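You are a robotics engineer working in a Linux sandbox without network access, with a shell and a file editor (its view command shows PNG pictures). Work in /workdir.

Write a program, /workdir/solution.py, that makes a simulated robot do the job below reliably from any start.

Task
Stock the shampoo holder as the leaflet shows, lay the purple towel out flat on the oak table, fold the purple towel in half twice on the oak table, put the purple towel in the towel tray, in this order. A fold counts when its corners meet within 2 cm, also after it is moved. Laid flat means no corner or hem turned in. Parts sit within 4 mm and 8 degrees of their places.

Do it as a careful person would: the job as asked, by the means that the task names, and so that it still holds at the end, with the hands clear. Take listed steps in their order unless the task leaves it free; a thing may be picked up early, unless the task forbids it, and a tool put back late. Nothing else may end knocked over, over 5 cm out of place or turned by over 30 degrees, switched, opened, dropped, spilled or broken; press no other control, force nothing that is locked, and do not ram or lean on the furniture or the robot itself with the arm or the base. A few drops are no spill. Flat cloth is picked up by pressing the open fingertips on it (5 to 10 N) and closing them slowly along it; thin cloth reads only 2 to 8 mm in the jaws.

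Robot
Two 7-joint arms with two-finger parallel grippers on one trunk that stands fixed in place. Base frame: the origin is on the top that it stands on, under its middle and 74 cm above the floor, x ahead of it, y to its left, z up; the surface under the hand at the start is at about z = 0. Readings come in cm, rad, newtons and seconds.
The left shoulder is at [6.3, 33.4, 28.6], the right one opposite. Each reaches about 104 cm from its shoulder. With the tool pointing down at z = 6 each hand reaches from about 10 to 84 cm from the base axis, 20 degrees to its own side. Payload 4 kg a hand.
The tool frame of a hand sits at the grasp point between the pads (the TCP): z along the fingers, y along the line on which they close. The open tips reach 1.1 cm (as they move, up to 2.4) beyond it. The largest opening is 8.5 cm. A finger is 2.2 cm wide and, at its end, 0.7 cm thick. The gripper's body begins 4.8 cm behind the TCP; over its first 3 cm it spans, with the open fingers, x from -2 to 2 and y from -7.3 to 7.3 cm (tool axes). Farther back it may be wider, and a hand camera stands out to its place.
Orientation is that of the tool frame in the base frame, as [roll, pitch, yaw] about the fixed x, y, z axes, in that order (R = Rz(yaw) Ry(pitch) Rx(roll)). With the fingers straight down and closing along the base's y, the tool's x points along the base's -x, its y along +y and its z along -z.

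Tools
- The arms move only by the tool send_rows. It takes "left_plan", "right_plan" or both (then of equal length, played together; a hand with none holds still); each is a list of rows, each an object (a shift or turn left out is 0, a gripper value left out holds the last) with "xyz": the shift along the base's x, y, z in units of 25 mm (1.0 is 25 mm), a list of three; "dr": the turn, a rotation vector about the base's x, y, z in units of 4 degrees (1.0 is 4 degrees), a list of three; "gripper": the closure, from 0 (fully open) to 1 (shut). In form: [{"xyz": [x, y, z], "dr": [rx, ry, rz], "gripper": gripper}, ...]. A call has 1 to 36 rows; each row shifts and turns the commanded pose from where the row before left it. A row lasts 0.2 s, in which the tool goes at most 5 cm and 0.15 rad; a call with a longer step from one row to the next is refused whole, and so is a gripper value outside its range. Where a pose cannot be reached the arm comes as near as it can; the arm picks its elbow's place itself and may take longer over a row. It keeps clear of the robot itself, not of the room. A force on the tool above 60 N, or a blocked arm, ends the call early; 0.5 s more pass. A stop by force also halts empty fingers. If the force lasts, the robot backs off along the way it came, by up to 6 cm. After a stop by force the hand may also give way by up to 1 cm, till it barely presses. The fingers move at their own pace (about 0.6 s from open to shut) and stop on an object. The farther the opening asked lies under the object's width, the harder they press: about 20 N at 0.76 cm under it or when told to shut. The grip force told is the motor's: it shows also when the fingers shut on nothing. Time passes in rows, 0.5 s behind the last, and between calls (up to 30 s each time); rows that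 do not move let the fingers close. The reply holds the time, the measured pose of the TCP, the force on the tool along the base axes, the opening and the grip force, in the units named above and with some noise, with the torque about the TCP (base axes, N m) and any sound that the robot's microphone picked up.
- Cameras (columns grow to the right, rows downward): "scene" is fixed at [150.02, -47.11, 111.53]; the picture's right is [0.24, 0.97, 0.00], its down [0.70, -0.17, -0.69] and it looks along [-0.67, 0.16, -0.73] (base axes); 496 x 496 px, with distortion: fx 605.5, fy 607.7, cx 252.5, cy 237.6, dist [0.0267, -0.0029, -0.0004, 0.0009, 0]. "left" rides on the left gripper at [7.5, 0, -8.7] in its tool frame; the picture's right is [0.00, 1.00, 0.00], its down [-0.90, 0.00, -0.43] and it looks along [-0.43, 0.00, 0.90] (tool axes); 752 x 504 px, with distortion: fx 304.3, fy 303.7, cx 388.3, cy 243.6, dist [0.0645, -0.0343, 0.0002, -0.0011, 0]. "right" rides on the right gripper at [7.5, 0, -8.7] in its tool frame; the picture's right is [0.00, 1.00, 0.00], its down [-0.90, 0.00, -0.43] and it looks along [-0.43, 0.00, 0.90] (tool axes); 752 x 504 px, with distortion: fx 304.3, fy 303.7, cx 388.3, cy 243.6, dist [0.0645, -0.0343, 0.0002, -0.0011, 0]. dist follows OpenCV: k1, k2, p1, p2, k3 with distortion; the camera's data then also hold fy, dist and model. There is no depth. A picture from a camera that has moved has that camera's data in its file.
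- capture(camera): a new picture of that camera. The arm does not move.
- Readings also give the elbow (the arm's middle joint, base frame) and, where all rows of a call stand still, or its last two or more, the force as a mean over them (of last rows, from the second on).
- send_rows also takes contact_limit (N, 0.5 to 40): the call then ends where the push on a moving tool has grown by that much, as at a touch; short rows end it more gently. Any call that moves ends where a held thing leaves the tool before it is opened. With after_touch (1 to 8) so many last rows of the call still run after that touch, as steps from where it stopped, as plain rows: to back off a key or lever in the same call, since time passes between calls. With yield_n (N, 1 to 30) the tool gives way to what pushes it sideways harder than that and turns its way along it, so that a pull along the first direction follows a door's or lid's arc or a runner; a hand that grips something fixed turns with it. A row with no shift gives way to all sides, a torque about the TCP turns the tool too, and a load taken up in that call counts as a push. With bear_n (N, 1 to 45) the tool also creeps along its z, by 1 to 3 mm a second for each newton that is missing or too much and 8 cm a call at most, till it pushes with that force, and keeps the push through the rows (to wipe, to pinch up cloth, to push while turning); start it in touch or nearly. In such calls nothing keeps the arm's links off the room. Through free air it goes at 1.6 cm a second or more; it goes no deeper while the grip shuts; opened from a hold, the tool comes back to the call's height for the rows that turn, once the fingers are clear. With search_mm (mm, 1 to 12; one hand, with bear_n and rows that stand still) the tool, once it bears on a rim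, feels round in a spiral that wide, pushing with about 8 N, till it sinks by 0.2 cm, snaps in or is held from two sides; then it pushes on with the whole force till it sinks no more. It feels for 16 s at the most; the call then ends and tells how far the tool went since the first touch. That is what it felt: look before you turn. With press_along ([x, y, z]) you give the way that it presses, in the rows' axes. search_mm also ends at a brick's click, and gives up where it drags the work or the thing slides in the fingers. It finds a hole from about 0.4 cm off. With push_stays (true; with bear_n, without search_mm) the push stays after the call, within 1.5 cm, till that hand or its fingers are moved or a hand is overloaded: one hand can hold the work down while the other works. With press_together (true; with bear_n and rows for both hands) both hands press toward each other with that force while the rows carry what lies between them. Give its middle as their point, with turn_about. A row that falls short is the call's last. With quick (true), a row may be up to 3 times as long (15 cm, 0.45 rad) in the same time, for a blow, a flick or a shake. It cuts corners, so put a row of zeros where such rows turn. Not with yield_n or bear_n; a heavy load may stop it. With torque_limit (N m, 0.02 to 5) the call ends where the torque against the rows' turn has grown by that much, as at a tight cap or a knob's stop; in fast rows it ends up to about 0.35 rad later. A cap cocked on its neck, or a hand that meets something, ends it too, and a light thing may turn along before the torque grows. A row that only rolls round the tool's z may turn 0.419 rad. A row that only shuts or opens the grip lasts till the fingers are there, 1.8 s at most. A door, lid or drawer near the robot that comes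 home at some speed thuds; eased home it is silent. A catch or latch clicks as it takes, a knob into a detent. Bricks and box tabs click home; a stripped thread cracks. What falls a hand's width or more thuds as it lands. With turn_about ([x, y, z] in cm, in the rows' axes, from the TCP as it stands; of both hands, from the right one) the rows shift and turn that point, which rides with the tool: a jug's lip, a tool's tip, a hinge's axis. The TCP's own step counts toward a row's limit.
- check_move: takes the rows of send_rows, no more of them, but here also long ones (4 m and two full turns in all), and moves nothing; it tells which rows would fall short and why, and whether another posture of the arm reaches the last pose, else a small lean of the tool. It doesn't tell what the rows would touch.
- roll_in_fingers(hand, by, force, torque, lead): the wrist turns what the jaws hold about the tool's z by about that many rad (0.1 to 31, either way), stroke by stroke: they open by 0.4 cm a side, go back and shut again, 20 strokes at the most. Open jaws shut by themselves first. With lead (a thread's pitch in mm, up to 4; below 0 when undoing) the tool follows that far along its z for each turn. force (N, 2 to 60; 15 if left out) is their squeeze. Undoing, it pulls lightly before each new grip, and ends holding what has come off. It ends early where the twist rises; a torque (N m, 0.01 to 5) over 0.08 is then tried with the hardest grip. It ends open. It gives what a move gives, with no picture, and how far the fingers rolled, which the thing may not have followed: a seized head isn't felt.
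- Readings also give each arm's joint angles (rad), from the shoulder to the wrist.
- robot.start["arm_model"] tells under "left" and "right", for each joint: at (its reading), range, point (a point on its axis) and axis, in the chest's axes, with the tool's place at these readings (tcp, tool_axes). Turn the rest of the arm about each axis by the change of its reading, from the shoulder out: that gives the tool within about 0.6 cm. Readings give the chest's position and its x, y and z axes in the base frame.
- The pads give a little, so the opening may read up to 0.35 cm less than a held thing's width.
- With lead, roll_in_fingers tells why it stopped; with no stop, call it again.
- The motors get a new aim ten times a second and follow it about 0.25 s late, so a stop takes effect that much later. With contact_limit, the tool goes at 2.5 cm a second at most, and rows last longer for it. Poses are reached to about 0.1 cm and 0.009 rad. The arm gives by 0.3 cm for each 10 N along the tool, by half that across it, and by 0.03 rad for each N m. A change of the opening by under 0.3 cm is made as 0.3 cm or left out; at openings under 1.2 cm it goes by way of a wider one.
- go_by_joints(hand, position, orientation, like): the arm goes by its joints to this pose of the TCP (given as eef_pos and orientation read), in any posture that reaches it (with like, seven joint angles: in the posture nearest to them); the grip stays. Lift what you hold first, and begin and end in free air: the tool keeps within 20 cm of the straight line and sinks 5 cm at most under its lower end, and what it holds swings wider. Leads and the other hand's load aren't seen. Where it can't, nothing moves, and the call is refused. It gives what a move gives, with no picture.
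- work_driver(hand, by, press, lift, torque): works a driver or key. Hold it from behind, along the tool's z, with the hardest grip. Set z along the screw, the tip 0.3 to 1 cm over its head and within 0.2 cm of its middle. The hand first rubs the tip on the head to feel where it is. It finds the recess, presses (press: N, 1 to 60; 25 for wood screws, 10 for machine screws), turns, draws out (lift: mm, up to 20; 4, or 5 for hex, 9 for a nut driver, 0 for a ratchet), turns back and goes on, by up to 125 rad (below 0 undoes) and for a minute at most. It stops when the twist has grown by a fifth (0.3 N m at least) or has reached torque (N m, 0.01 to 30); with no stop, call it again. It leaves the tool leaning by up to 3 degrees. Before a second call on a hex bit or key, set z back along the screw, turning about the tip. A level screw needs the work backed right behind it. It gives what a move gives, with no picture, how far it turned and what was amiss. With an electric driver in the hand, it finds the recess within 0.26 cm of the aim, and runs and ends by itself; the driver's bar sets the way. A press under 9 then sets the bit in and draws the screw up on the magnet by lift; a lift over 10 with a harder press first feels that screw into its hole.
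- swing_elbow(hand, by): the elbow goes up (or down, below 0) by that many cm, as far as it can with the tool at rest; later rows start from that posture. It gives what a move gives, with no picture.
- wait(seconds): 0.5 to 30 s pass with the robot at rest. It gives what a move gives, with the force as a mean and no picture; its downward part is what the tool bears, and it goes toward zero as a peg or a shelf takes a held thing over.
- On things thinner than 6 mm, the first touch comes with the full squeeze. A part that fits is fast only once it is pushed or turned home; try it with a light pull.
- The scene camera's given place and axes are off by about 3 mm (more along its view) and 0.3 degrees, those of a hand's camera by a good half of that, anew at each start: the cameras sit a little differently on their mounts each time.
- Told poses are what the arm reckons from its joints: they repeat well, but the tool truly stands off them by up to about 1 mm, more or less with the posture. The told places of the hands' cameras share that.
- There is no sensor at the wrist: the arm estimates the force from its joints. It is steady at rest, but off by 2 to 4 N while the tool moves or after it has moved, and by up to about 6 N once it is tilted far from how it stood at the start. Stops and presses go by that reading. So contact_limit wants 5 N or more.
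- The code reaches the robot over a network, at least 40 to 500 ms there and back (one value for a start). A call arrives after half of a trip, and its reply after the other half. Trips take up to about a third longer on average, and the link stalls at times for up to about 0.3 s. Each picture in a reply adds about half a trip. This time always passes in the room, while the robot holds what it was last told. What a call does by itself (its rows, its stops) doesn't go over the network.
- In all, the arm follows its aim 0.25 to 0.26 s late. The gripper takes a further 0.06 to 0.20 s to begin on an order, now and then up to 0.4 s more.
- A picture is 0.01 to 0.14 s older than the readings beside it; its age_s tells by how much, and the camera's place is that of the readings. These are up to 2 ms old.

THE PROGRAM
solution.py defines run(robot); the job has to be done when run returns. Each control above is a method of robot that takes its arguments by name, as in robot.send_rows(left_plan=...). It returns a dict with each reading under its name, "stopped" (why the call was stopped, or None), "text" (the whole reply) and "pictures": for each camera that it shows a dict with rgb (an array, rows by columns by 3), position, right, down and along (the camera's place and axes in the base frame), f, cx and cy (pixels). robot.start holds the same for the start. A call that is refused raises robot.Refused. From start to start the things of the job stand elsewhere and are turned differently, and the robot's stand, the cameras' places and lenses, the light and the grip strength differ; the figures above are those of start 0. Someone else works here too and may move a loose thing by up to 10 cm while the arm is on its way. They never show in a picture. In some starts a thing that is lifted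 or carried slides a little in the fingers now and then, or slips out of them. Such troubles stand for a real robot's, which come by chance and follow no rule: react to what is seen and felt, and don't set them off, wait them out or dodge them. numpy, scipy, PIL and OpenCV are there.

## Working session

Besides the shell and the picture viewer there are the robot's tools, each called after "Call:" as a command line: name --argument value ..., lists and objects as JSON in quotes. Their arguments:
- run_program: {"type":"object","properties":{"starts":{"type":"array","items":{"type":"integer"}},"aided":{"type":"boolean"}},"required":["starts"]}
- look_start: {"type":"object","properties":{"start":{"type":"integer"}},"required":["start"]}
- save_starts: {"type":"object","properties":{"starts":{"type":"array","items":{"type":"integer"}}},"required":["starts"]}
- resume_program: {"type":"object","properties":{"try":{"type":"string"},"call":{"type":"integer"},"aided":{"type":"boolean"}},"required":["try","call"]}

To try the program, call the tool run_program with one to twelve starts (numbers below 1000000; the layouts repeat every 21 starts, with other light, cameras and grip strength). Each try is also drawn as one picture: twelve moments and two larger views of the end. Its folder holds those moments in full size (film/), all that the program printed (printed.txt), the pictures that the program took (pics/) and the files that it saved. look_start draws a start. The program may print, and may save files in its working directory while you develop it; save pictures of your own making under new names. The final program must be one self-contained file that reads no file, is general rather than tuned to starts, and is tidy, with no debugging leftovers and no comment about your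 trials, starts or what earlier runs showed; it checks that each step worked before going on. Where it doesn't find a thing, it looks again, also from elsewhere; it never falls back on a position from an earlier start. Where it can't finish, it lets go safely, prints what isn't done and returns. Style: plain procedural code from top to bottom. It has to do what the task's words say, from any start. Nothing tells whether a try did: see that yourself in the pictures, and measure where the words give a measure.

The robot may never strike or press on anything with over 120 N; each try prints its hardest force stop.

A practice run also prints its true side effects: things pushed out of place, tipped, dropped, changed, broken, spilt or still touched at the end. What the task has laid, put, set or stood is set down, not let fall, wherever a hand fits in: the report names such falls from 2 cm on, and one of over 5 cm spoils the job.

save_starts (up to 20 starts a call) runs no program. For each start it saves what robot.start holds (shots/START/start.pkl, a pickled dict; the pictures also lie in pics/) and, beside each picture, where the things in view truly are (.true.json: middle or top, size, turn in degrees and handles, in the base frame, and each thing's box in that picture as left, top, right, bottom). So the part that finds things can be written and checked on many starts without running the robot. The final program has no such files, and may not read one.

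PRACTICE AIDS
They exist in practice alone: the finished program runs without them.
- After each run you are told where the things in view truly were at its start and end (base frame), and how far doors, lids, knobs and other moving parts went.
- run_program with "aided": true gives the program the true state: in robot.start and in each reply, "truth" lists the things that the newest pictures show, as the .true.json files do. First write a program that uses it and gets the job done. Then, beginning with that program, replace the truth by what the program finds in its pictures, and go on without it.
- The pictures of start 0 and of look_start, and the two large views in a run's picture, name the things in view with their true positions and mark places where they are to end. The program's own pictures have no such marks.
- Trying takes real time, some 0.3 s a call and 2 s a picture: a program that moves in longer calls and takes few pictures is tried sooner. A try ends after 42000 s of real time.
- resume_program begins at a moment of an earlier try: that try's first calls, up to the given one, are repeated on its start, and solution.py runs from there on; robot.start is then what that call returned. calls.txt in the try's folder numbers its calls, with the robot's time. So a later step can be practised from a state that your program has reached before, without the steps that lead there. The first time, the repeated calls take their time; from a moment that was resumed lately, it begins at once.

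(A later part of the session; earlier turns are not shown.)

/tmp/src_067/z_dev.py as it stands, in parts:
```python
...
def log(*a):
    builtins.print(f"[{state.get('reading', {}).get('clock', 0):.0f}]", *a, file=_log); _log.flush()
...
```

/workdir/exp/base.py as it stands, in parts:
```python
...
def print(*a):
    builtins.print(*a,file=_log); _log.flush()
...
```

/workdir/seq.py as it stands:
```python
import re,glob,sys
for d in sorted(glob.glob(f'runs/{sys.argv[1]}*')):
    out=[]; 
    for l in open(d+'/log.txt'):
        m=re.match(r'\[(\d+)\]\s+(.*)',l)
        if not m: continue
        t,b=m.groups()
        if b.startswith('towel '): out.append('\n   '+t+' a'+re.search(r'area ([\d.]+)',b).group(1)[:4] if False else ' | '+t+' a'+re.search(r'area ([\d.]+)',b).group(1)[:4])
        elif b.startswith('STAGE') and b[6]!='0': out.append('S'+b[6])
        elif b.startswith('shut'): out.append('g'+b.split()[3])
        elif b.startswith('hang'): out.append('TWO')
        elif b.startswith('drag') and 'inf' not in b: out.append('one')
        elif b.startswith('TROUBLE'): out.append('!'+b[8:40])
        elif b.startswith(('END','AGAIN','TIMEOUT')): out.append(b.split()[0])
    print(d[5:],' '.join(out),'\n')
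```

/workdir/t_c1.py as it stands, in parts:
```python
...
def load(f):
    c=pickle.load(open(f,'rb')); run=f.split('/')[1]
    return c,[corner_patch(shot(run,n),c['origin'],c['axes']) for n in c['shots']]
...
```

```bash
cd /workdir; cat > f1c.py <<'E'
import re,sys,glob,numpy as np
T=lambda l:np.array(eval(re.search(r'T (\[\[.*?\]\])',l)[1])); f=lambda x:' '.join(f'{a:5.1f}' for a in np.ravel(x)); R=[]
for d in sorted(sum((glob.glob(f'runs/{a}_*') for a in sys.argv[1:]),[])):
    try: L=open(d+'/log.txt').read().split('\n')
    except: continue
    for i,l in enumerate(L):
        if 'plan F1' not in l: continue
        seg=L[i:i+80]; j=next((k for k,x in enumerate(seg) if '] towel [' in x and ' T [[' in x),None)
        if j is None: continue
        seg=seg[:j+1]; pin={x.split()[2]:x for x in seg if 'pinch' in x}; laid=[x for x in seg if ' laid ' in x or 'OVER' in x]
        if len(pin)!=2 or not laid: continue
        g=[float(x.split()[4]) for x in seg if ' shut ' in x]
        C0=T([x for x in L[:i] if '] towel [' in x][-1]); C1=T(seg[-1]); CF=T(laid[0])
        row=[];z=[];slid=[];lv=[];slid1=[]
        for h in pin:
            p,w=[np.array(eval(s)) for s in re.findall(r'\[[-\d., ]+\]',pin[h])[1:3]]; w/=np.linalg.norm(w)
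            t=np.argmin(np.linalg.norm(C0[:,:2]-p,axis=1)); b=np.argmin(np.linalg.norm(C0[:,:2]-p-26*w,axis=1))
            row.append((C1[t,:2]-C1[b,:2])@w); z.append(CF[t,2]); slid.append((CF[b,:2]-C0[b,:2])@w); slid1.append((C1[b,:2]-C0[b,:2])@w); lv.append((CF[t,:2]-CF[b,:2])@w)
        W={}
        for x in seg:
            if 'widths' in x: W.setdefault(x.split()[2],25.3-2*float(x.split()[3]))
        n=sum('OVER' in x for x in seg)
        print(d[5:8],d[-3:],f'{l[:6]:6}','n',n,'g',' '.join(f'{a:.2f}' for a in g),'over',f([W.get(h,np.nan) for h in pin]),'true',f(row),'z',f(z),'held',f(lv),'slid',f(slid),'after',f(slid1))
E
python3 f1c.py 057 058 059 065 067
```

```text
057 147 [436]  n 0 g 0.45 0.40 over   nan   nan true  -0.1  -0.4 z   1.3   3.0 held  -3.5  -2.0 slid   0.0  -0.6 after  -0.1  -1.1
057 147 [1047] n 0 g 0.45 0.45 over   nan   nan true   0.4   0.1 z   1.2   1.5 held  -2.7  -3.1 slid   0.1  -0.4 after   0.1  -0.2
057 148 [578]  n 0 g 0.65 0.72 over   nan   nan true   0.4   0.6 z   1.6   1.5 held  -3.0  -4.9 slid   0.2   1.0 after   0.0   1.0
057 148 [970]  n 0 g 0.40 0.48 over   nan   nan true   0.7   0.6 z   3.9   1.7 held  -2.6  -2.5 slid   0.1  -1.4 after   0.4  -2.4
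057 149 [459]  n 0 g 0.42 0.27 over   nan   nan true   0.6   0.5 z   1.8   3.6 held  -3.0  -2.5 slid  -0.4  -0.1 after  -0.4  -0.8
057 150 [378]  n 0 g 0.55 0.60 over   nan   nan true   0.4  -0.1 z   1.2   1.5 held  -3.1  -2.6 slid  -0.6   0.2 after  -0.5   0.2
057 150 [950]  n 0 g 0.40 0.45 over   nan   nan true   0.3   0.6 z   1.2   1.4 held  -3.1  -2.4 slid  -0.6   0.1 after  -0.6   0.1
057 152 [374]  n 0 g 0.41 0.28 over   nan   nan true   0.2  -0.5 z   3.4   2.4 held  -3.0  -2.7 slid   0.3  -0.8 after  -0.5  -0.9
057 152 [1030] n 0 g 0.64 0.43 over   nan   nan true   1.0   0.4 z   1.2   1.2 held  -2.5  -2.8 slid   0.1  -0.4 after  -1.3  -0.5
057 153 [402]  n 0 g 0.24 0.60 over   nan   nan true  -1.2   0.2 z   2.0   1.3 held  -2.1  -2.7 slid  -0.3  -0.6 after  -0.5  -0.5
057 153 [769]  n 0 g 0.39 0.39 over   nan   nan true   0.1   2.9 z   1.6   1.3 held  -3.3  -3.5 slid   0.6   0.2 after   0.7   0.4
057 153 [1057] n 0 g 0.57 0.39 over   nan   nan true  -0.1   1.9 z   1.6   1.3 held  -3.2  -1.7 slid   0.2  -1.6 after  -0.1  -1.4
057 156 [666]  n 0 g 0.48 0.44 over   nan   nan true   0.0  -0.3 z   1.2   1.2 held  -2.7  -3.2 slid   0.1   0.0 after  -0.2   0.0
057 156 [1154] n 0 g 0.44 0.44 over   nan   nan true   0.5   0.6 z   1.3   1.0 held  -2.4  -3.1 slid   0.1  -0.2 after   0.1  -1.3
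057 162 [507]  n 0 g 0.43 0.57 over   nan   nan true  -0.1   0.3 z   1.6   1.2 held  -3.7  -2.9 slid   0.7  -0.8 after   0.6  -0.7
057 162 [975]  n 0 g 0.27 0.43 over   nan   nan true  -0.8  -0.9 z   2.2   1.1 held  -2.4  -2.7 slid  -0.4  -0.9 after  -0.2  -1.8
057 164 [608]  n 0 g 0.43 0.43 over   nan   nan true   0.2   0.2 z   1.3   1.4 held  -3.3  -2.7 slid  -0.1   0.1 after   0.0   0.1
057 166 [673]  n 0 g 0.43 0.32 over   nan   nan true   0.5   0.8 z   1.7   2.6 held  -2.5  -3.1 slid   0.2   0.1 after  -0.5  -0.2
057 166 [1122] n 0 g 0.43 0.41 over   nan   nan true   0.1   2.7 z   3.5   1.2 held  -2.5  -3.0 slid   0.4   0.1 after   0.4   0.1
057 175 [524]  n 0 g 0.46 0.46 over   nan   nan true  -0.5   0.2 z   1.1   1.2 held  -3.2  -3.0 slid  -0.1   0.4 after   0.1   0.2
057 175 [1081] n 0 g 0.46 0.49 over   nan   nan true   0.5  -0.0 z   3.5   1.2 held  -3.6  -3.2 slid   0.1   0.4 after   0.6   0.3
057 182 [415]  n 0 g 0.45 0.49 over   nan   nan true  -0.7   0.3 z   1.3   1.2 held  -3.6  -2.9 slid   0.0   0.1 after   0.1   0.0
057 182 [826]  n 0 g 0.28 0.45 over   nan   nan true   0.4   0.7 z   3.8   3.4 held  -2.9  -3.1 slid   0.3  -0.2 after  -0.3  -0.1
057 182 [1175] n 0 g 0.45 0.49 over   nan   nan true   1.0   0.4 z   1.4   1.2 held  -2.6  -2.8 slid  -0.9   0.1 after  -0.8  -0.4
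058 149 [665]  n 0 g 0.57 0.27 over   nan   nan true   0.4  -0.5 z   1.6   2.9 held  -3.0  -3.1 slid  -0.6  -0.1 after  -0.5  -0.7
058 153 [947]  n 0 g 0.27 0.39 over   nan   nan true  -0.6   3.2 z   3.0   1.5 held  -3.5  -2.6 slid   0.3  -1.1 after   0.6  -0.9
058 153 [1243] n 0 g 0.27 0.39 over   nan   nan true  -0.6   0.5 z   3.1   1.8 held  -3.3  -4.4 slid   0.1   0.0 after   0.3   0.0
058 166 [434]  n 0 g 0.43 0.43 over   nan   nan true  -0.3   1.1 z   1.7   1.0 held  -3.4  -2.3 slid   0.7  -0.9 after   0.3  -1.6
058 166 [829]  n 0 g 0.35 0.41 over   nan   nan true   1.0   3.0 z   2.6   1.9 held  -2.2  -2.8 slid  -0.6  -0.5 after  -2.0  -0.1
058 166 [1103] n 0 g 0.32 0.32 over   nan   nan true  -0.3   0.3 z   3.6   3.1 held  -3.3  -2.8 slid  -0.1  -0.7 after  -0.1  -0.4
058 172 [404]  n 0 g 0.44 0.29 over   nan   nan true   0.4  -0.5 z   3.3   2.7 held  -3.5  -2.3 slid  -0.2  -0.7 after  -0.3  -0.9
058 172 [982]  n 0 g 0.44 0.44 over   nan   nan true  -0.1   0.3 z   1.2   1.1 held  -3.5  -3.1 slid   0.1   0.1 after  -0.3   0.0
058 176 [610]  n 0 g 0.43 0.55 over   nan   nan true  -0.9   0.0 z   1.4   3.9 held  -3.8  -3.3 slid   0.3  -0.5 after  -0.5  -1.6
058 176 [1058] n 0 g 0.31 0.31 over   nan   nan true  -1.2   0.1 z   3.2   3.8 held  -3.4  -2.9 slid   0.2  -0.5 after  -0.1  -0.9
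058 178 [516]  n 0 g 0.40 0.44 over   nan   nan true   0.2   0.4 z   1.5   1.3 held  -3.1  -1.3 slid  -0.1  -2.1 after  -0.0  -2.1
058 178 [1024] n 0 g 0.44 0.44 over   nan   nan true  -0.8   0.0 z   1.5   1.2 held  -4.1  -2.9 slid   0.8  -0.8 after   0.4  -0.4
058 179 [493]  n 0 g 0.38 0.26 over   nan   nan true  -0.7   1.3 z   1.8   2.8 held  -3.9  -3.2 slid   0.7  -0.5 after   0.6  -0.4
058 179 [898]  n 0 g 0.26 0.29 over   nan   nan true  -1.3   0.0 z   2.7   3.8 held  -2.8  -2.9 slid  -0.1  -1.0 after  -0.4  -1.2
058 180 [439]  n 0 g 0.51 0.44 over   nan   nan true  -1.2   3.0 z   3.5   1.2 held  -3.9  -3.0 slid   1.2  -0.4 after   0.9  -0.5
058 180 [769]  n 0 g 0.44 0.48 over   nan   nan true   0.2   2.1 z   1.5   1.7 held  -3.1  -4.0 slid   0.3  -0.1 after   0.2   0.7
058 180 [1134] n 0 g 0.37 0.48 over   nan   nan true  -0.8   0.2 z   1.9   1.2 held  -2.4  -2.7 slid  -0.6  -2.0 after  -0.4  -1.6
058 181 [331]  n 0 g 0.31 0.35 over   nan   nan true  -0.8   0.3 z   3.6   3.1 held  -2.8  -2.3 slid   0.3  -0.5 after  -0.1  -0.7
058 181 [849]  n 0 g 0.27 0.62 over   nan   nan true  -0.1   1.5 z   3.4   1.5 held  -2.1  -1.7 slid  -0.1  -1.2 after   0.0  -1.0
058 181 [1154] n 0 g 0.74 0.31 over   nan   nan true  -0.1  -0.1 z   3.3   3.1 held  -2.9  -2.9 slid   0.6  -0.2 after  -0.3  -1.4
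058 182 [674]  n 0 g 0.49 0.63 over   nan   nan true  -0.4   0.1 z   1.4   1.1 held  -3.6  -2.9 slid  -0.1  -0.1 after   0.0  -1.0
058 182 [1158] n 0 g 0.38 0.45 over   nan   nan true   0.3  -0.5 z   1.4   1.0 held  -3.4  -3.5 slid  -0.0   0.2 after  -0.0  -0.6
058 184 [394]  n 0 g 0.44 0.27 over   nan   nan true   0.1  -0.8 z   1.2   3.2 held  -3.2  -3.0 slid  -0.6  -0.1 after  -0.5  -0.1
058 184 [973]  n 0 g 0.44 0.44 over   nan   nan true   0.4  -0.8 z   1.2   1.1 held  -2.8  -3.6 slid  -0.6   0.4 after  -0.6   0.2
058 188 [502]  n 0 g 0.65 0.72 over   nan   nan true  -0.1   0.2 z   1.1   2.3 held  -3.5  -3.3 slid  -0.3  -0.1 after  -0.3   0.1
058 188 [1019] n 0 g 0.27 0.30 over   nan   nan true   0.1  -1.1 z   2.5   2.9 held  -3.5  -3.0 slid   0.2  -0.5 after   0.4  -1.3
059 189 [529]  n 0 g 0.60 0.44 over   nan   nan true   0.4   0.8 z   1.2   1.2 held  -3.2  -1.8 slid   0.0  -0.3 after  -0.1   0.0
059 189 [1042] n 0 g 0.44 0.48 over   nan   nan true  -0.3  -0.1 z   1.2   1.2 held  -3.4  -2.9 slid   0.1  -0.1 after  -0.2  -0.4
059 189 [1374] n 0 g 0.33 0.48 over   nan   nan true  -0.5  -0.1 z   2.3   1.2 held  -2.1  -3.2 slid  -0.5   0.1 after  -0.3   0.1
059 190 [395]  n 0 g 0.27 0.73 over   nan   nan true  -1.3   0.9 z   2.7   2.1 held  -2.7  -3.2 slid   0.0  -0.6 after  -0.1  -0.5
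059 190 [858]  n 0 g 0.43 0.32 over   nan   nan true  -0.2  -0.4 z   2.0   3.0 held  -3.3  -2.7 slid  -0.3  -0.4 after  -0.3  -0.8
059 190 [1303] n 0 g 0.43 0.32 over   nan   nan true   1.0  -0.6 z   1.8   2.6 held  -3.7  -2.2 slid  -0.1  -0.3 after  -0.8  -0.5
059 191 [468]  n 0 g 0.36 0.27 over   nan   nan true  -0.4  -0.2 z   3.1   2.8 held  -2.4  -2.0 slid  -0.9  -0.3 after  -1.3  -1.2
059 191 [928]  n 0 g 0.36 0.40 over   nan   nan true   2.0   0.3 z   3.6   3.9 held  -3.4  -3.0 slid   0.8   0.6 after   0.8   0.5
059 191 [1380] n 0 g 0.44 0.44 over   nan   nan true  -0.1   0.2 z   1.1   1.2 held  -2.6  -3.0 slid  -1.1  -0.1 after  -0.7  -0.7
059 192 [391]  n 0 g 0.40 0.63 over   nan   nan true  -0.3   0.3 z   1.3   1.1 held  -3.4  -2.7 slid  -0.4  -0.2 after  -0.4  -0.7
059 192 [1094] n 0 g 0.61 0.44 over   nan   nan true   0.7   0.0 z   1.2   1.2 held  -2.6  -2.8 slid  -0.7   0.1 after  -0.3  -0.1
059 196 [808]  n 0 g 0.45 0.31 over   nan   nan true   0.8   0.1 z   1.2   3.6 held  -2.8  -2.6 slid  -1.0  -0.4 after  -0.8  -0.8
059 196 [1098] n 0 g 0.31 0.31 over   nan   nan true  -0.9  -0.7 z   3.1   2.8 held  -2.7  -3.3 slid  -0.3  -0.4 after  -0.9  -0.6
059 198 [431]  n 0 g 0.44 0.27 over   nan   nan true   0.2  -0.1 z   3.8   2.8 held  -1.9  -2.0 slid  -0.8  -1.3 after  -1.0  -1.2
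059 198 [869]  n 0 g 0.44 0.27 over   nan   nan true  -0.3   1.8 z   2.0   2.9 held  -2.9  -2.7 slid  -0.0  -0.2 after  -0.1  -0.2
059 198 [1436] n 0 g 0.31 0.27 over   nan   nan true  -0.9   0.2 z   3.1   3.2 held  -3.5  -3.3 slid   0.8  -0.1 after   0.7  -0.4
059 199 [937]  n 0 g 0.60 0.45 over   nan   nan true   0.1   0.2 z   1.6   1.2 held  -3.2  -2.9 slid   0.4  -0.5 after   0.1  -0.5
059 201 [477]  n 0 g 0.29 0.40 over   nan   nan true  -1.3   1.0 z   1.4   1.2 held  -3.1  -2.3 slid   0.3  -1.0 after  -0.1  -1.0
059 201 [907]  n 0 g 0.40 0.40 over   nan   nan true   0.9   3.0 z   1.5   1.3 held  -2.4  -3.2 slid   0.3  -0.3 after  -0.3  -0.0
059 201 [1157] n 0 g 0.40 0.56 over   nan   nan true   1.1   3.0 z   1.6   1.4 held  -2.7  -3.3 slid   0.7  -0.1 after   0.6   0.4
059 203 [528]  n 0 g 0.82 0.26 over   nan   nan true  -1.2   0.6 z   1.4   4.0 held  -4.1  -2.7 slid   1.1  -1.1 after   1.1  -1.1
059 203 [1190] n 0 g 0.43 0.43 over   nan   nan true  -0.0  -0.1 z   1.3   1.1 held  -3.4  -3.0 slid  -0.3  -0.2 after  -0.3  -0.2
059 204 [450]  n 0 g 0.44 0.44 over   nan   nan true   0.0   1.2 z   1.5   1.2 held  -3.2  -2.1 slid   0.3  -1.6 after   0.5  -2.4
059 204 [756]  n 0 g 0.44 0.31 over   nan   nan true  -0.5   0.7 z   2.4   3.3 held  -3.7  -2.1 slid   0.7  -1.6 after  -1.0  -2.5
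059 204 [1037] n 0 g 0.44 0.31 over   nan   nan true  -0.9   1.0 z   3.3   3.4 held  -3.7  -4.3 slid   1.1   0.1 after  -1.0  -0.7
059 207 [663]  n 0 g 0.30 0.44 over   nan   nan true  -0.9  -0.2 z   2.9   3.7 held  -3.0  -2.4 slid  -0.4  -0.4 after  -0.5  -0.8
059 207 [938]  n 0 g 0.44 0.41 over   nan   nan true   0.4   0.1 z   1.2   1.1 held  -3.0  -2.6 slid   0.1   0.2 after  -0.4  -0.2
059 207 [1448] n 0 g 0.44 0.41 over   nan   nan true   1.8  -0.0 z   1.1   1.2 held  -1.9  -2.8 slid  -1.1   0.1 after  -1.2   0.2
065 212 [481]  n 1 g 0.33 0.45 over  -0.4   0.3 true   0.1  -0.6 z   3.0   1.2 held  -2.9  -3.4 slid  -0.7   0.4 after  -0.8  -0.4
065 212 [1200] n 4 g 0.33 0.33 over  -1.1   0.3 true  -3.6  -1.5 z   3.1   3.0 held  -3.3  -3.0 slid  -0.2  -0.1 after  -0.9  -0.2
065 212 [1370] n 1 g 0.28 0.45 over   0.0  -0.1 true   0.2  -1.2 z   3.0   1.5 held  -3.2  -3.9 slid  -0.1   0.8 after   0.0   0.3
065 214 [674]  n 2 g 0.43 0.43 over  -0.8  -0.4 true   1.6   0.0 z   1.7   1.2 held  -3.0  -3.2 slid  -0.8   0.0 after  -0.8   0.1
065 214 [1013] n 3 g 0.32 0.49 over   1.2  -0.2 true  -0.8  -2.0 z   2.6   1.2 held  -3.3  -3.4 slid  -0.9  -0.1 after  -2.4   0.1
065 216 [364]  n 2 g 0.45 0.45 over   0.3   2.4 true  -1.3  -1.2 z   1.7   1.2 held  -3.8  -3.6 slid   0.8  -0.0 after   0.4   0.4
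065 216 [926]  n 4 g 0.49 0.32 over  -1.1   2.4 true   0.1   1.5 z   1.5   3.8 held  -3.2  -2.6 slid   0.5   0.0 after   1.1  -0.6
065 216 [1439] n 4 g 0.38 0.45 over   2.8   2.5 true  -1.6   1.8 z   3.1   1.3 held  -3.8  -3.0 slid   1.1  -0.2 after   1.7  -1.3
065 217 [422]  n 1 g 0.45 0.65 over   0.6   0.3 true  -0.6  -0.2 z   1.1   1.5 held  -3.8  -3.2 slid   0.2   0.4 after  -0.3   0.3
065 217 [806]  n 1 g 0.33 0.33 over  -0.1   0.2 true   0.0   1.2 z   2.9   3.6 held  -3.0  -2.3 slid   0.2  -1.0 after   0.0  -0.5
065 217 [1390] n 1 g 0.72 0.33 over  -0.2  -0.5 true  -0.6  -0.5 z   2.2   2.9 held  -3.8  -2.3 slid   0.1  -0.4 after   0.2  -0.4
065 218 [464]  n 2 g 0.32 0.56 over  -0.3   2.5 true  -1.2   0.3 z   1.9   1.2 held  -4.0  -3.2 slid   1.2  -0.2 after   1.7  -0.4
065 218 [885]  n 4 g 0.52 0.52 over  -0.1   2.0 true   1.0   1.1 z   1.6   1.1 held  -2.8  -4.3 slid   0.4   0.8 after   0.6   2.5
065 218 [1234] n 2 g 0.40 0.32 over  -0.1   2.1 true  -0.7   0.3 z   1.6   2.9 held  -3.8  -2.5 slid   0.8  -1.0 after   1.1  -3.6
065 221 [438]  n 2 g 0.32 0.41 over  -1.0   0.2 true  -0.3  -0.0 z   2.9   1.5 held  -2.7  -3.7 slid   0.0   0.0 after  -0.4  -1.3
065 221 [891]  n 4 g 0.27 0.27 over   3.3  -0.1 true  -1.3  -1.6 z   3.9   3.8 held  -1.8  -2.2 slid  -1.7  -0.6 after  -1.9  -0.5
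065 221 [1263] n 2 g 0.43 0.27 over   0.2  -0.4 true  -0.2   0.2 z   3.7   3.4 held  -2.8  -3.3 slid   0.3  -0.1 after   0.1  -1.9
065 222 [386]  n 1 g 0.40 0.43 over   0.0   0.4 true  -0.1  -0.7 z   1.5   1.2 held  -3.3  -2.2 slid   0.2  -1.3 after  -0.3  -1.4
065 222 [1085] n 2 g 0.40 0.56 over  -0.6   1.3 true  -0.4   1.4 z   1.5   1.1 held  -3.2  -2.1 slid  -0.0  -1.2 after   0.1  -1.6
065 223 [531]  n 1 g 0.36 0.32 over   0.0  -0.4 true  -1.2  -0.3 z   3.5   2.9 held  -3.5  -4.5 slid   0.5   0.7 after   0.2  -0.0
065 223 [861]  n 2 g 0.36 0.41 over   0.2  -0.7 true  -0.6   1.7 z   3.4   3.7 held  -2.7  -2.4 slid   0.2  -0.6 after   0.4  -0.2
065 223 [1169] n 1 g 0.41 0.32 over   0.4   0.5 true  -1.0   1.0 z   3.5   3.5 held  -3.5  -4.1 slid   1.1   0.6 after   0.9  -1.2
065 226 [866]  n 1 g 0.40 0.47 over  -0.3   0.1 true  -0.2  -0.6 z   1.3   1.2 held  -3.5  -3.2 slid  -0.2   0.2 after  -0.0   0.2
065 226 [1446] n 1 g 0.43 0.43 over   0.1  -0.3 true   1.0  -0.1 z   1.4   1.3 held  -4.0  -3.0 slid   1.0   0.1 after   1.4   0.2
065 227 [432]  n 1 g 0.45 0.32 over  -0.2  -0.9 true  -0.6  -0.6 z   1.8   2.7 held  -3.8  -2.0 slid   0.1  -0.1 after   0.0  -0.2
065 227 [771]  n 3 g 0.48 0.29 over  -1.6  -0.4 true   0.5   1.0 z   1.5   2.9 held  -3.1  -2.3 slid   0.1  -0.5 after   0.2  -0.3
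065 227 [1481] n 1 g 0.38 0.45 over  -0.1  -0.6 true   0.2  -0.3 z   1.2   1.2 held  -3.0  -3.4 slid   0.1  -0.1 after   0.1  -0.1
065 229 [986]  n 3 g 0.36 0.59 over   0.9   0.7 true  -1.0   0.5 z   2.9   1.2 held  -3.1  -4.5 slid   0.2   0.4 after   0.6   0.9
067 231 [935]  n 1 g 0.41 0.44 over   0.4   0.0 true  -0.4   0.9 z   0.9   1.2 held  -3.1  -2.6 slid   0.2  -1.1 after  -0.3  -0.8
067 232 [377]  n 1 g 0.36 0.48 over   0.4  -0.1 true  -1.0   0.9 z   3.2   1.5 held  -3.7  -2.4 slid   0.7  -1.7 after  -0.1  -1.8
067 232 [809]  n 4 g 0.36 0.36 over  -0.5  -0.6 true  -2.0  -1.1 z   3.1   1.4 held  -2.5  -3.7 slid  -0.3  -0.6 after  -0.0  -1.5
067 232 [1082] n 4 g 0.40 0.36 over  -0.5   0.4 true  -1.0   1.7 z   2.9   4.0 held  -2.8  -4.1 slid   0.4   0.6 after   1.4  -1.2
067 232 [1892] n 4 g 0.36 0.48 over   2.7   0.9 true   1.2  -0.4 z   3.1   1.5 held  -2.1  -4.5 slid   0.5   0.4 after   0.6   2.2
067 232 [2298] n 4 g 0.32 0.32 over  -0.5   1.7 true  -4.0   0.4 z   2.9   4.1 held  -2.6  -4.4 slid   0.3   1.0 after   1.6  -2.4
067 234 [534]  n 2 g 0.39 0.45 over   1.0  -0.8 true   1.9   0.5 z   1.5   1.2 held  -3.7  -3.1 slid   0.1   0.3 after   0.7   0.6
067 234 [1366] n 1 g 0.45 0.45 over  -1.0  -0.6 true   1.0  -0.1 z   1.2   1.2 held  -4.5  -2.7 slid   0.3   0.1 after   1.2  -0.0
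067 234 [2136] n 1 g 0.39 0.45 over  -0.9  -0.4 true  -0.1   0.2 z   1.4   1.2 held  -2.9  -2.6 slid  -1.2  -0.1 after  -0.8  -0.1
067 236 [530]  n 4 g 0.64 0.28 over  -1.4  -1.1 true   0.4   1.0 z   2.9   4.2 held  -2.2  -3.0 slid  -0.1  -0.1 after  -0.1  -1.2
067 236 [1023] n 4 g 0.44 0.40 over  -1.0   0.1 true   0.8   0.4 z   1.3   0.9 held  -3.2  -2.2 slid  -0.3  -0.2 after  -0.3   0.2
067 236 [1347] n 1 g 0.44 0.44 over  -0.4  -0.1 true  -0.3  -0.6 z   1.3   1.2 held  -3.3  -2.5 slid   0.4  -1.5 after   0.1  -1.7
067 237 [579]  n 3 g 0.48 0.48 over  -1.0   1.7 true   0.5  -0.9 z   1.4   1.3 held  -3.5  -4.5 slid   0.7   0.8 after   0.5   2.0
067 237 [1095] n 4 g 0.48 0.73 over  -0.1   2.6 true  -1.5   0.5 z   1.6   1.3 held  -3.8  -3.5 slid   0.7   0.3 after   0.9  -2.3
067 237 [1764] n 1 g 0.45 0.48 over  -0.4   0.8 true  -0.3   1.3 z   1.6   1.3 held  -3.2  -2.0 slid   0.5  -0.9 after   0.1  -0.4
067 240 [662]  n 3 g 0.36 0.29 over   2.4  -0.5 true  -2.9   1.3 z   2.6   2.8 held  -2.7  -1.8 slid   0.2  -1.8 after   0.1  -2.7
067 240 [950]  n 4 g 0.29 0.40 over   2.6   2.2 true  -2.2   0.7 z   3.0   1.3 held  -3.2  -2.7 slid   0.4  -0.3 after   2.8  -0.9
067 240 [1404] n 4 g 0.29 0.29 over   0.7  -1.1 true  -1.5   0.8 z   3.7   3.1 held  -3.5  -3.1 slid   0.3   0.1 after   0.2  -0.0
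067 240 [1691] n 3 g 0.29 0.50 over   0.0   1.9 true  -1.8   2.1 z   2.4   1.5 held  -3.4  -3.0 slid  -0.4  -0.0 after  -1.1  -0.5
067 240 [2121] n 2 g 0.40 0.29 over   0.3  -0.7 true  -1.6   1.2 z   1.6   2.9 held  -4.1  -2.4 slid   1.1  -1.1 after   1.6  -1.0
067 241 [449]  n 1 g 0.44 0.44 over   0.1  -0.1 true  -0.0   1.0 z   1.8   1.1 held  -3.4  -2.4 slid   0.6  -1.2 after   0.5  -1.4
067 241 [1176] n 1 g 0.44 0.41 over   0.0  -0.4 true  -0.1   0.3 z   1.6   1.3 held  -3.4  -3.0 slid   0.4  -0.9 after  -0.4  -0.8
067 241 [1839] n 1 g 0.44 0.44 over  -0.3   0.0 true  -0.1   0.5 z   1.6   1.1 held  -3.5  -2.7 slid   0.2  -1.5 after  -0.0  -2.0
067 245 [616]  n 1 g 0.61 0.36 over  19.6  -1.2 true   0.2   0.5 z   2.9   1.7 held  -3.0  -2.8 slid   0.6  -1.0 after   0.4  -1.0
067 245 [1274] n 0 g 0.32 0.00 over   nan   nan true -26.0 -25.5 z   2.9   1.4 held -22.8 -25.5 slid  -0.2   0.0 after  -0.2   0.0
067 245 [1343] n 1 g 0.43 0.43 over  -0.1   6.1 true   0.6  -0.2 z   1.2   1.3 held  -3.0  -1.8 slid  -0.5  -0.6 after  -0.4  -0.5
067 245 [1914] n 2 g 0.36 0.29 over   0.4  -1.0 true  -1.9   1.4 z   3.3   2.9 held  -3.3  -2.6 slid   0.7  -1.1 after  -0.6  -0.9
067 246 [720]  n 4 g 0.44 0.44 over  -1.2   1.7 true  -2.1  -2.1 z   1.6   1.4 held  -2.4  -1.7 slid   0.2  -1.3 after   1.5  -2.7
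067 246 [1294] n 4 g 0.44 0.63 over  -1.4   4.4 true  -0.7   0.7 z   1.6   1.2 held  -3.3  -1.2 slid   0.2  -1.7 after   1.3  -2.3
067 249 [445]  n 4 g 0.34 0.49 over  -0.6  -0.8 true   0.5   0.9 z   2.8   1.2 held  -2.5  -3.2 slid  -0.6   0.1 after  -2.3   0.3
067 249 [1151] n 2 g 0.68 0.46 over  -0.8  -0.4 true   1.3  -1.1 z   1.2   1.2 held  -2.9  -3.8 slid  -0.8   0.3 after  -0.7   0.3
067 249 [1490] n 3 g 0.46 0.68 over   0.2  -0.1 true   0.4  -0.8 z   1.1   1.2 held  -2.6  -3.6 slid  -1.7   0.2 after  -2.7   0.3
067 249 [1735] n 1 g 0.46 0.30 over  -0.5   0.1 true  -0.5  -0.5 z   1.1   3.4 held  -3.8  -2.6 slid  -0.6  -0.6 after  -0.7  -0.4
067 250 [802]  n 4 g 0.40 0.58 over  -0.3  -0.5 true   1.0   1.1 z   1.6   1.2 held  -3.1  -3.1 slid   0.3  -0.6 after   0.6  -1.2
067 250 [1063] n 4 g 0.36 0.40 over  -1.4   0.7 true  -2.2   0.1 z   2.6   3.0 held  -4.5  -3.2 slid   1.2  -0.8 after   1.5  -2.5
067 251 [472]  n 2 g 0.65 0.40 over   1.3  -1.1 true   0.0   0.5 z   1.2   3.5 held  -4.6  -2.5 slid   0.8   0.1 after   1.3   0.6
067 251 [622]  n 3 g 0.65 0.43 over   0.5  -1.3 true  -0.2   0.5 z   1.2   1.1 held  -3.5  -3.5 slid   0.1   0.6 after  -0.3   0.4
067 251 [851]  n 2 g 0.43 0.43 over   0.0  -1.6 true   1.7   0.1 z   1.2   1.2 held  -2.2  -3.4 slid  -0.8   0.0 after  -0.9   0.2
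067 251 [1310] n 4 g 0.43 0.79 over  -0.8  -1.2 true   0.4   1.0 z   1.3   3.7 held  -5.1  -2.8 slid   1.4  -0.1 after   3.6   0.1
```

```bash
cd /workdir; for s in 231 232 234 236 237 241 246 249 250 251; do echo == $s; grep -E -A2 'CORNERS tray|STROKE|UNFOLD| END|plan tug' runs/067_start$s/log.txt | grep -E 'EST|TRU|STROKE|UNFOLD|END|plan tug' | sed -e 's/support.*shots \[[^]]*\]//' -e 's/ T \[\[.*//' -e 's/\(STROKE [^]]*\] [0-9.]*\).*/\1/' -e 's/  */ /g' | tr '\n' '|' | sed -e 's/| EST/\n EST/g' -e 's/ z [^|]*//g' | cut -c1-230; echo; done
```

```text
== 231
[1116] plan tug 4.9
 EST 1.66 u 1.0 1.1 1.3 -0.1 v 0.8 0.6 0.3 -0.4 all [123.0, 37.0, 81.0, 62.0]| TRU 1.75 u 0.9 1.2 1.3 -0.1 v 1.1 0.8 0.4 -0.3|[1166] STROKE [1.4, 0.4] 2.2
 EST 0.80 u 1.0 1.2 1.2 1.1 v 0.9 0.8 0.1 0.1 all [100.0, 46.0, 41.0, 52.0]| TRU 0.92 u 0.9 1.1 1.2 1.1 v 1.1 1.0 0.5 0.2|[1251] END|

== 232
[535] plan tug 2.0
 EST 1.92 u 0.7 1.4 0.7 -0.0 v 0.3 -0.7 0.7 0.5 all [34.0, 40.0, 64.0, 76.0]| TRU 1.97 u 0.7 1.5 0.6 -0.1 v 0.1 -0.9 0.3 0.2|[586] STROKE [0.7, -0.7] 2.2
 EST 1.47 u 0.6 1.5 0.7 0.6 v 0.6 -0.5 0.7 0.2 all [57.0, 67.0, 56.0, 53.0]| TRU 1.49 u 0.6 1.5 0.6 0.6 v 0.3 -0.8 0.4 -0.2|[655] END|[658] UNFOLD|[934] UNFOLD|[1269] plan tug 1.9
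 EST 2.13 u 0.2 1.6 1.1 -0.6 v 1.0 0.1 0.8 0.3 all [77.0, 88.0, 123.0, 76.0]| TRU 2.11 u 0.3 1.6 1.1 -0.5 v 0.8 -0.2 0.5 -0.0|[1322] STROKE [-1.8, 1.8] 1.5|[1349] STROKE [2.8, -0.7] 2.2
 EST 1.33 u 0.3 1.5 0.7 0.5 v 0.1 -0.3 0.7 0.2 all [17.0, 87.0, 148.0, 95.0]| TRU 1.35 u 0.4 1.6 0.7 0.6 v -0.1 -0.6 0.4 -0.1|[1380] STROKE [-1.8, -0.4] 1.5|[1407] STROKE [0.4, -0.4] 2.2
 EST 2.10 u 0.5 1.4 0.6 -0.7 v 0.2 -0.2 0.7 -0.1 all [27.0, 74.0, 103.0, 63.0]| TRU 2.10 u 0.5 1.5 0.5 -0.6 v -0.1 -0.5 0.4 -0.3|[1436] STROKE [-0.7, -0.4] 1.5|[1466] STROKE [2.1, 0.0] 2.2
 EST 1.24 u 0.3 1.5 1.2 0.5 v 0.2 -0.2 0.8 0.0 all [19.0, 53.0, 167.0, 103.0]| TRU 1.21 u 0.4 1.5 1.2 0.5 v 0.0 -0.5 0.4 -0.3|[1494] STROKE [-2.4, 0.4] 1.5|[1523] STROKE [1.0, -0.4] 2.2
 EST 1.37 u 1.2 1.4 0.6 0.1 v 0.0 -0.1 0.6 -0.2 all [26.0, 33.0, 125.0, 85.0]| TRU 1.41 u 1.3 1.5 0.6 0.1 v -0.2 -0.4 0.4 -0.5|[1551] STROKE [-2.4, 0.4] 1.5|[1580] STROKE [1.8, -0.7] 2.2
 EST 1.82 u 1.6 1.0 -0.1 0.0 v 0.0 0.2 0.7 -0.5 all [64.0, 39.0, 100.0, 64.0]| TRU 1.93 u 1.6 0.9 -0.2 0.1 v -0.3 -0.2 0.5 -0.8|[1608] STROKE [1.8, -0.7] 1.5|[1633] STROKE [0.0, 1.0] 2.2
 EST 2.14 u 1.2 0.7 -0.4 1.2 v -0.6 -0.4 0.8 -0.6 all [32.0, 22.0, 125.0, 93.0]| TRU 2.28 u 1.3 0.7 -0.4 1.2 v -0.9 -0.7 0.5 -0.9|[1663] UNFOLD|[2018] UNFOLD|

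== 234
[690] UNFOLD|[1574] plan tug 4.7
 EST 1.57 u 0.3 1.3 1.2 -0.2 v 0.8 0.3 0.0 0.0 all [75.0, 107.0, 53.0, 36.0]| TRU 1.75 u 0.3 1.3 1.2 -0.3 v 1.0 0.3 0.1 -0.3|[1627] STROKE [-0.7, 0.7] 1.5|[1662] STROKE [1.4, 0.4] 2.2
 EST 1.43 u -0.2 1.2 1.2 -0.2 v 0.2 -0.1 -0.0 0.1 all [59.0, 31.0, 30.0, 42.0]| TRU 1.58 u -0.2 1.0 1.2 -0.3 v 0.3 -0.2 -0.2 0.1|[1693] STROKE [-1.8, 0.4] 1.5|[1730] STROKE [1.8, -0.4] 2.2
 EST 1.56 u 0.2 0.8 1.5 -0.0 v 0.2 -0.0 0.0 0.1 all [55.0, 28.0, 67.0, 41.0]| TRU 1.79 u 0.0 0.8 1.5 -0.2 v 0.3 0.1 -0.3 0.2|[1768] STROKE [-1.8, 0.4] 1.5|[1804] STROKE [2.1, 0.0] 2.2
 EST 1.69 u -0.4 -0.1 1.3 -0.0 v 0.3 0.3 0.4 0.2 all [32.0, 13.0, 131.0, 54.0]| TRU 1.78 u -0.6 -0.3 1.2 -0.1 v 0.3 0.3 0.1 0.0|[1844] STROKE [-1.8, 0.0] 1.5
 EST 1.68 u 0.4 0.8 1.1 -0.6 v -0.0 -0.0 0.3 0.1 all [53.0, 25.0, 81.0, 32.0]| TRU 1.78 u 0.5 0.8 1.0 -0.8 v 0.1 0.1 0.3 0.1|[1903] STROKE [-1.0, 0.0] 1.5|[1938] STROKE [2.4, 0.0] 2.2
 EST 2.02 u -0.6 0.5 1.4 -0.3 v -0.2 0.0 0.1 0.2 all [23.0, 14.0, 115.0, 54.0]| TRU 1.98 u -0.6 0.5 1.3 -0.4 v -0.0 -0.1 0.0 0.2|[1970] UNFOLD|[2353] plan tug 4.6
 EST 1.76 u 0.3 1.3 1.0 -0.4 v 0.9 0.1 -0.2 -0.5 all [105.0, 87.0, 56.0, 30.0]| TRU 1.84 u 0.2 1.3 1.0 -0.5 v 1.1 0.2 -0.3 -0.4|[2405] STROKE [-1.0, 0.4] 1.5|[2438] STROKE [1.8, 0.7] 2.2
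 EST 1.77 u -0.1 1.5 1.0 0.1 v -0.3 -0.8 -1.0 0.3 all [58.0, 62.0, 20.0, 102.0]| TRU 1.90 u -0.0 1.5 1.0 0.0 v -0.1 -1.0 -1.0 0.3|[2470] STROKE [-2.8, 1.0] 1.5|[2504] STROKE [2.4, -2.1] 2.2|

== 236
[705] plan tug 4.6
 EST 1.61 u 0.7 0.8 0.6 -0.8 v -0.0 -0.2 0.3 -0.1 all [64.0, 32.0, 114.0, 25.0]| TRU 2.02 u 0.6 0.8 0.8 -1.2 v -0.1 -0.1 0.3 -0.2|[756] STROKE [1.4, 0.4] 2.2
 EST 1.26 u 0.4 0.9 0.8 -0.3 v -0.1 -0.0 0.4 0.3 all [40.0, 19.0, 76.0, 44.0]| TRU 1.50 u 0.4 0.7 0.9 -0.6 v -0.1 -0.2 0.1 0.3|[811] STROKE [-0.4, -0.4] 1.5|[847] STROKE [1.0, 0.0] 2.2
 EST 0.75 u 0.6 0.7 1.1 0.4 v 0.0 0.1 0.4 0.1 all [39.0, 8.0, 99.0, 69.0]| TRU 0.72 u 0.5 0.7 0.9 0.2 v -0.1 -0.1 0.2 0.1|[875] UNFOLD|[1154] UNFOLD|[1497] plan tug 4.5
 EST 0.69 u 0.6 1.2 0.8 0.8 v -0.0 0.4 0.6 0.5 all [39.0, 60.0, 79.0, 43.0]| TRU 0.57 u 0.7 1.0 0.7 0.5 v 0.3 0.4 0.6 0.3|[1568] END|

== 237
[696] UNFOLD|[1222] UNFOLD|[1927] plan tug 2.0
 EST 2.02 u 0.6 1.4 0.5 -0.6 v 0.8 -0.1 0.7 0.0 all [77.0, 88.0, 96.0, 69.0]| TRU 2.02 u 0.6 1.5 0.5 -0.5 v 0.9 -0.1 0.8 0.1|[1979] STROKE [-0.4, 0.4] 1.5|[2002] STROKE [1.8, 0.4] 2.2
 EST 1.32 u 0.5 1.4 0.8 0.6 v 0.6 -0.2 0.6 0.6 all [63.0, 91.0, 118.0, 55.0]| TRU 1.35 u 0.5 1.5 0.8 0.7 v 0.7 -0.2 0.7 0.6|[2029] STROKE [-0.7, 0.4] 1.5|[2051] STROKE [0.7, -0.4] 2.2
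 EST 1.02 u 0.7 1.4 0.9 0.8 v 0.7 0.0 0.5 0.5 all [84.0, 82.0, 104.0, 64.0]| TRU 1.20 u 0.7 1.6 1.0 0.9 v 0.8 0.0 0.7 0.6|[2106] END|

== 241
[595] plan tug 1.9
 EST 2.03 u 0.7 1.5 1.3 -0.5 v 0.3 0.3 0.4 0.5 all [33.0, 67.0, 69.0, 93.0]| TRU 2.02 u 0.7 1.5 1.3 -0.5 v 0.4 0.2 0.4 0.4|[640] STROKE [-1.4, 0.0] 1.5|[666] STROKE [2.8, -0.4] 2.2
 EST 0.76 u 0.4 1.1 1.1 0.7 v 0.5 0.7 0.7 0.5 all [25.0, 119.0, 101.0, 126.0]| TRU 0.54 u 0.6 1.0 0.9 0.5 v 0.8 0.7 0.7 0.5|[696] STROKE [-2.8, 0.0] 1.5|[721] STROKE [0.7, 0.4] 2.2
 EST 2.40 u 1.4 1.4 0.4 -0.9 v 0.1 0.1 0.4 0.6 all [47.0, 36.0, 102.0, 80.0]| TRU 2.40 u 1.3 1.4 0.3 -1.0 v 0.1 0.0 0.4 0.6|[755] STROKE [2.4, -0.4] 2.2
 EST 0.58 u 0.7 1.3 1.2 0.9 v 0.5 0.5 0.7 0.7 all [41.0, 90.0, 111.0, 104.0]| TRU 0.54 u 0.7 1.2 1.1 0.8 v 0.7 0.5 0.6 0.6|[824] END|[829] UNFOLD|[1325] plan tug 1.9
 EST 2.23 u 1.0 1.4 1.0 -0.8 v -0.1 0.4 0.5 0.4 all [16.0, 135.0, 84.0, 74.0]| TRU 2.20 u 1.0 1.4 1.1 -0.8 v -0.2 0.3 0.4 0.4|[1370] STROKE [-2.4, -1.0] 1.5|[1394] STROKE [2.8, 0.0] 2.2
 EST 1.86 u 0.0 1.1 1.0 -0.7 v 0.6 0.8 0.6 0.6 all [14.0, 120.0, 55.0, 78.0]| TRU 1.90 u -0.1 0.9 1.0 -0.9 v 0.6 0.8 0.5 0.6|[1420] STROKE [-2.8, -0.4] 1.5|[1442] STROKE [2.8, 0.0] 2.2
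 EST 1.99 u 0.5 1.4 1.4 -0.6 v 0.7 0.9 0.4 0.6 all [16.0, 116.0, 69.0, 88.0]| TRU 2.02 u 0.1 1.3 1.3 -0.7 v 0.8 0.8 0.2 0.5|[1470] STROKE [-2.8, -0.4] 1.5|[1495] STROKE [2.8, 0.4] 2.2
 EST 1.95 u 0.1 1.4 1.2 -0.6 v 0.6 0.8 0.5 0.6 all [13.0, 146.0, 69.0, 72.0]| TRU 2.01 u 0.1 1.2 1.2 -0.8 v 0.6 0.7 0.3 0.5|[1522] STROKE [-2.8, -0.4] 1.5|[1547] STROKE [2.8, 0.0] 2.2
 EST 1.75 u 0.4 1.4 1.2 -0.3 v 0.9 1.0 0.5 0.6 all [25.0, 166.0, 81.0, 104.0]| TRU 1.84 u 0.3 1.3 1.0 -0.5 v 0.9 0.9 0.3 0.5|[1574] STROKE [-2.8, 0.0] 1.5|[1601] STROKE [2.4, 0.4] 2.2
 EST 2.19 u 0.4 1.5 0.1 -0.7 v 0.4 0.6 0.1 0.5 all [15.0, 209.0, 45.0, 90.0]| TRU 2.20 u 0.4 1.3 0.0 -0.9 v 0.3 0.5 0.0 0.5|[1628] STROKE [-2.1, -0.4] 1.5|[1656] STROKE [2.4, 0.7] 2.2
 EST 1.86 u 0.5 1.5 0.4 -0.3 v -0.0 0.2 -0.1 0.6 all [3.0, 150.0, 39.0, 96.0]| TRU 1.94 u 0.9 1.4 0.2 -0.5 v -0.1 0.1 -0.2 0.6|[1684] UNFOLD|[1990] plan tug 1.9
 EST 2.58 u 0.2 1.6 0.9 -0.9 v 0.4 0.3 0.4 0.3 all [60.0, 119.0, 78.0, 78.0]| TRU 2.60 u 0.3 1.7 1.1 -0.9 v 0.4 0.2 0.4 0.3|[2034] STROKE [-1.4, 0.0] 1.5|[2055] STROKE [2.8, 0.0] 2.2
 EST 1.31 u 0.0 1.3 1.1 0.9 v 0.6 0.5 0.6 0.5 all [46.0, 110.0, 96.0, 110.0]| TRU 1.32 u -0.0 1.3 1.1 0.8 v 0.6 0.4 0.5 0.5|[2082] STROKE [-1.0, 0.0] 1.5
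 EST 1.46 u 0.2 1.5 1.1 0.0 v 0.6 0.4 0.6 0.6 all [46.0, 117.0, 60.0, 89.0]| TRU 1.40 u 0.1 1.3 0.9 -0.1 v 0.6 0.5 0.6 0.5|[2121] STROKE [-1.4, 0.4] 1.5|[2142] STROKE [1.8, 0.0] 2.2
 EST 1.36 u -0.0 1.3 1.2 0.0 v 0.4 0.3 0.5 0.7 all [45.0, 79.0, 74.0, 88.0]| TRU 1.55 u -0.0 1.3 1.1 -0.2 v 0.4 0.3 0.5 0.7|[2168] STROKE [-1.4, 0.4] 1.5|[2190] STROKE [1.4, -0.4] 2.2
 EST 1.66 u 0.0 1.4 1.2 -0.1 v 0.3 0.1 0.6 0.8 all [38.0, 87.0, 62.0, 109.0]| TRU 1.75 u -0.1 1.3 1.0 -0.3 v 0.3 0.0 0.5 0.8|[2218] STROKE [-2.4, 0.0] 1.5|[2240] STROKE [2.8, -0.4] 2.2
 EST 1.49 u 0.0 1.5 1.1 0.1 v 0.5 0.2 0.6 0.7 all [49.0, 94.0, 96.0, 83.0]| TRU 1.71 u -0.0 1.5 1.0 -0.1 v 0.4 0.2 0.6 0.8|[2266] STROKE [-2.1, 0.4] 1.5|[2288] STROKE [2.1, -0.4] 2.2
 EST 1.70 u -0.3 1.3 0.9 1.0 v 0.6 0.3 0.8 -0.3 all [45.0, 104.0, 104.0, 96.0]| TRU 1.63 u -0.4 1.2 0.7 0.8 v 0.6 0.3 0.8 -0.3|

== 246
[851] UNFOLD|[1473] plan tug 1.9
 EST 2.15 u 0.9 1.1 1.0 -0.6 v 0.9 0.7 -0.2 -0.6 all [59.0, 78.0, 75.0, 26.0]| TRU 2.08 u 0.6 1.0 0.9 -0.6 v 1.2 0.9 -0.0 -0.5|[1524] STROKE [0.0, 0.4] 1.5|[1550] STROKE [1.8, 1.0] 2.2
 EST 1.29 u 0.7 0.9 1.1 -0.2 v 0.7 0.7 0.1 0.3 all [32.0, 48.0, 52.0, 45.0]| TRU 1.24 u 0.1 0.8 1.0 -0.2 v 1.1 0.9 0.3 0.4|[1582] STROKE [-0.4, 0.4] 1.5|[1610] STROKE [1.4, 0.0] 2.2
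 EST 1.18 u 0.9 0.9 1.0 -0.1 v 0.4 0.4 -0.1 0.4 all [37.0, 34.0, 37.0, 78.0]| TRU 1.21 u 0.3 0.9 0.9 -0.2 v 0.8 0.6 0.1 0.5|[1667] END|

== 249
[629] plan tug 4.9
 EST 1.71 u 1.4 1.2 -0.0 -0.2 v 0.6 0.6 0.1 0.0 all [114.0, 97.0, 8.0, 23.0]| TRU 1.75 u 1.0 1.4 1.3 -0.2 v -0.1 0.7 0.5 -0.1|[678] STROKE [2.8, 0.7] 1.5|[711] STROKE [0.7, 0.4] 2.2
 EST 3.72 u 1.0 1.2 1.0 -1.4 v 0.3 0.3 0.4 -2.3 all [61.0, 49.0, 71.0, -4.0]| TRU 1.68 u -0.2 1.3 1.3 0.9 v -0.4 0.5 0.3 0.4|[748] UNFOLD|[1246] UNFOLD|[1591] UNFOLD|[1882] plan tug 4.9
 EST 1.62 u 0.7 1.2 0.5 -0.3 v 1.0 0.1 1.0 0.8 all [100.0, 74.0, 19.0, 45.0]| TRU 1.71 u 0.6 1.4 1.2 -0.2 v 1.0 -0.3 0.1 0.3|[1936] STROKE [0.0, 0.4] 1.5|[1972] STROKE [1.0, -0.4] 2.2
 EST 1.46 u 0.6 1.2 0.2 0.0 v 1.2 -0.2 0.3 0.7 all [108.0, 85.0, 22.0, 45.0]| TRU 1.84 u 0.3 1.4 1.3 0.1 v 0.9 -0.6 -0.1 0.3|[2000] STROKE [-0.4, 1.4] 1.5|[2034] STROKE [1.0, -0.7] 2.2
 EST 1.62 u -0.2 1.1 -0.3 -0.1 v 0.4 -0.2 0.7 0.8 all [66.0, 110.0, 8.0, 30.0]| TRU 1.90 u -0.1 1.2 1.1 -0.2 v 0.5 -0.7 -0.2 0.6|[2063] UNFOLD|

== 250
[912] UNFOLD|[1239] plan tug 2.2
 EST 0.88 u 1.0 1.1 0.4 0.2 v 0.1 -0.1 -0.5 0.0 all [46.0, 16.0, 39.0, 42.0]| TRU 3.83 u 0.9 0.2 1.6 0.1 v 0.4 -0.3 -3.3 0.2|[1310] END|

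== 251
[746] UNFOLD|[959] UNFOLD|[1496] plan tug 4.6
 EST 1.77 u 1.2 1.2 1.0 -0.4 v -0.3 0.2 0.0 0.4 all [91.0, 112.0, 52.0, 56.0]| TRU 1.97 u 1.4 1.3 1.2 -0.6 v -0.3 0.1 -0.1 0.2|[1546] STROKE [1.0, -0.4] 2.2
 EST 0.79 u 1.2 1.2 1.3 0.5 v 0.2 0.6 0.6 0.5 all [91.0, 91.0, 68.0, 60.0]| TRU 1.00 u 1.3 1.2 1.3 0.3 v 0.1 0.5 0.2 0.2|[1627] END|
```

```bash
cd /workdir; cat > /tmp/tr.py <<'E'
import pickle,glob,sys
last=None
for f in sorted(glob.glob(f'runs/{sys.argv[1]}/shot*.pkl')):
    d=pickle.load(open(f,'rb')); t=d['truth'].get('towel tray',{}); c=(t.get('centre'),t.get('yaw'))
    if c!=last: print(f[-7:-4],round(d['reading']['clock']),c)
    last=c
E
python3 /tmp/tr.py 067_start245 | head -20; python3 seq.py 067_start245 | cut -c850-2000
```

```text
001 19 (None, 135.0)
053 289 ([15.9, 16.6, 1.1], 135.0)
054 330 (None, 135.0)
055 334 ([15.9, 16.6, 1.1], 135.0)
060 459 (None, 131.0)
062 472 ([33.4, 18.7, 1.1], 131.0)
063 475 (None, 131.0)
064 487 ([33.4, 18.7, 1.1], 131.0)
065 532 (None, 131.0)
066 548 ([33.1, 18.9, 1.1], 131.0)
067 551 (None, 131.0)
068 564 ([33.1, 18.9, 1.1], 131.0)
069 601 ([31.3, 21.0, 1.1], 132.0)
070 616 (None, 132.0)
071 623 ([31.3, 21.0, 1.1], 132.0)
072 637 ([33.5, 18.9, 1.2], 130.0)
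073 645 ([36.2, 16.1, 6.9], 130.0)
075 648 ([47.5, 4.2, 1.9], 129.0)
076 648 ([47.5, 4.2, 2.0], 129.0)
077 663 ([47.4, 4.4, 1.8], 129.0)
0.86  | 1623 a0.31 one g0.43  | 1674 a0.54 g0.43 g0.47 TWO  | 1716 a0.66 g0.4 g0.43 TWO  | 1777 a1.00 g0.43 g0.43 TWO  | 1845 a1.01 g0.43 g0.4 TWO  | 1914 a1.01 S1 g0.36 g0.29  | 1964 a0.50 one g0.47  | 2013 a0.50 g1.04 g1.08 TWO  | 2058 a0.53 g0.5 g0.0 !the towel is not in the fingers  | 2098 a0.54 g0.5 g0.65 !the towel slipped  | 2144 a0.43 g1.01 g0.72 TWO  | 2191 a0.40 g0.4 g0.43 TWO  | 2239 a0.59 one g0.43  | 2289 a0.47 g0.4 g0.61 TWO TIMEOUT 
```

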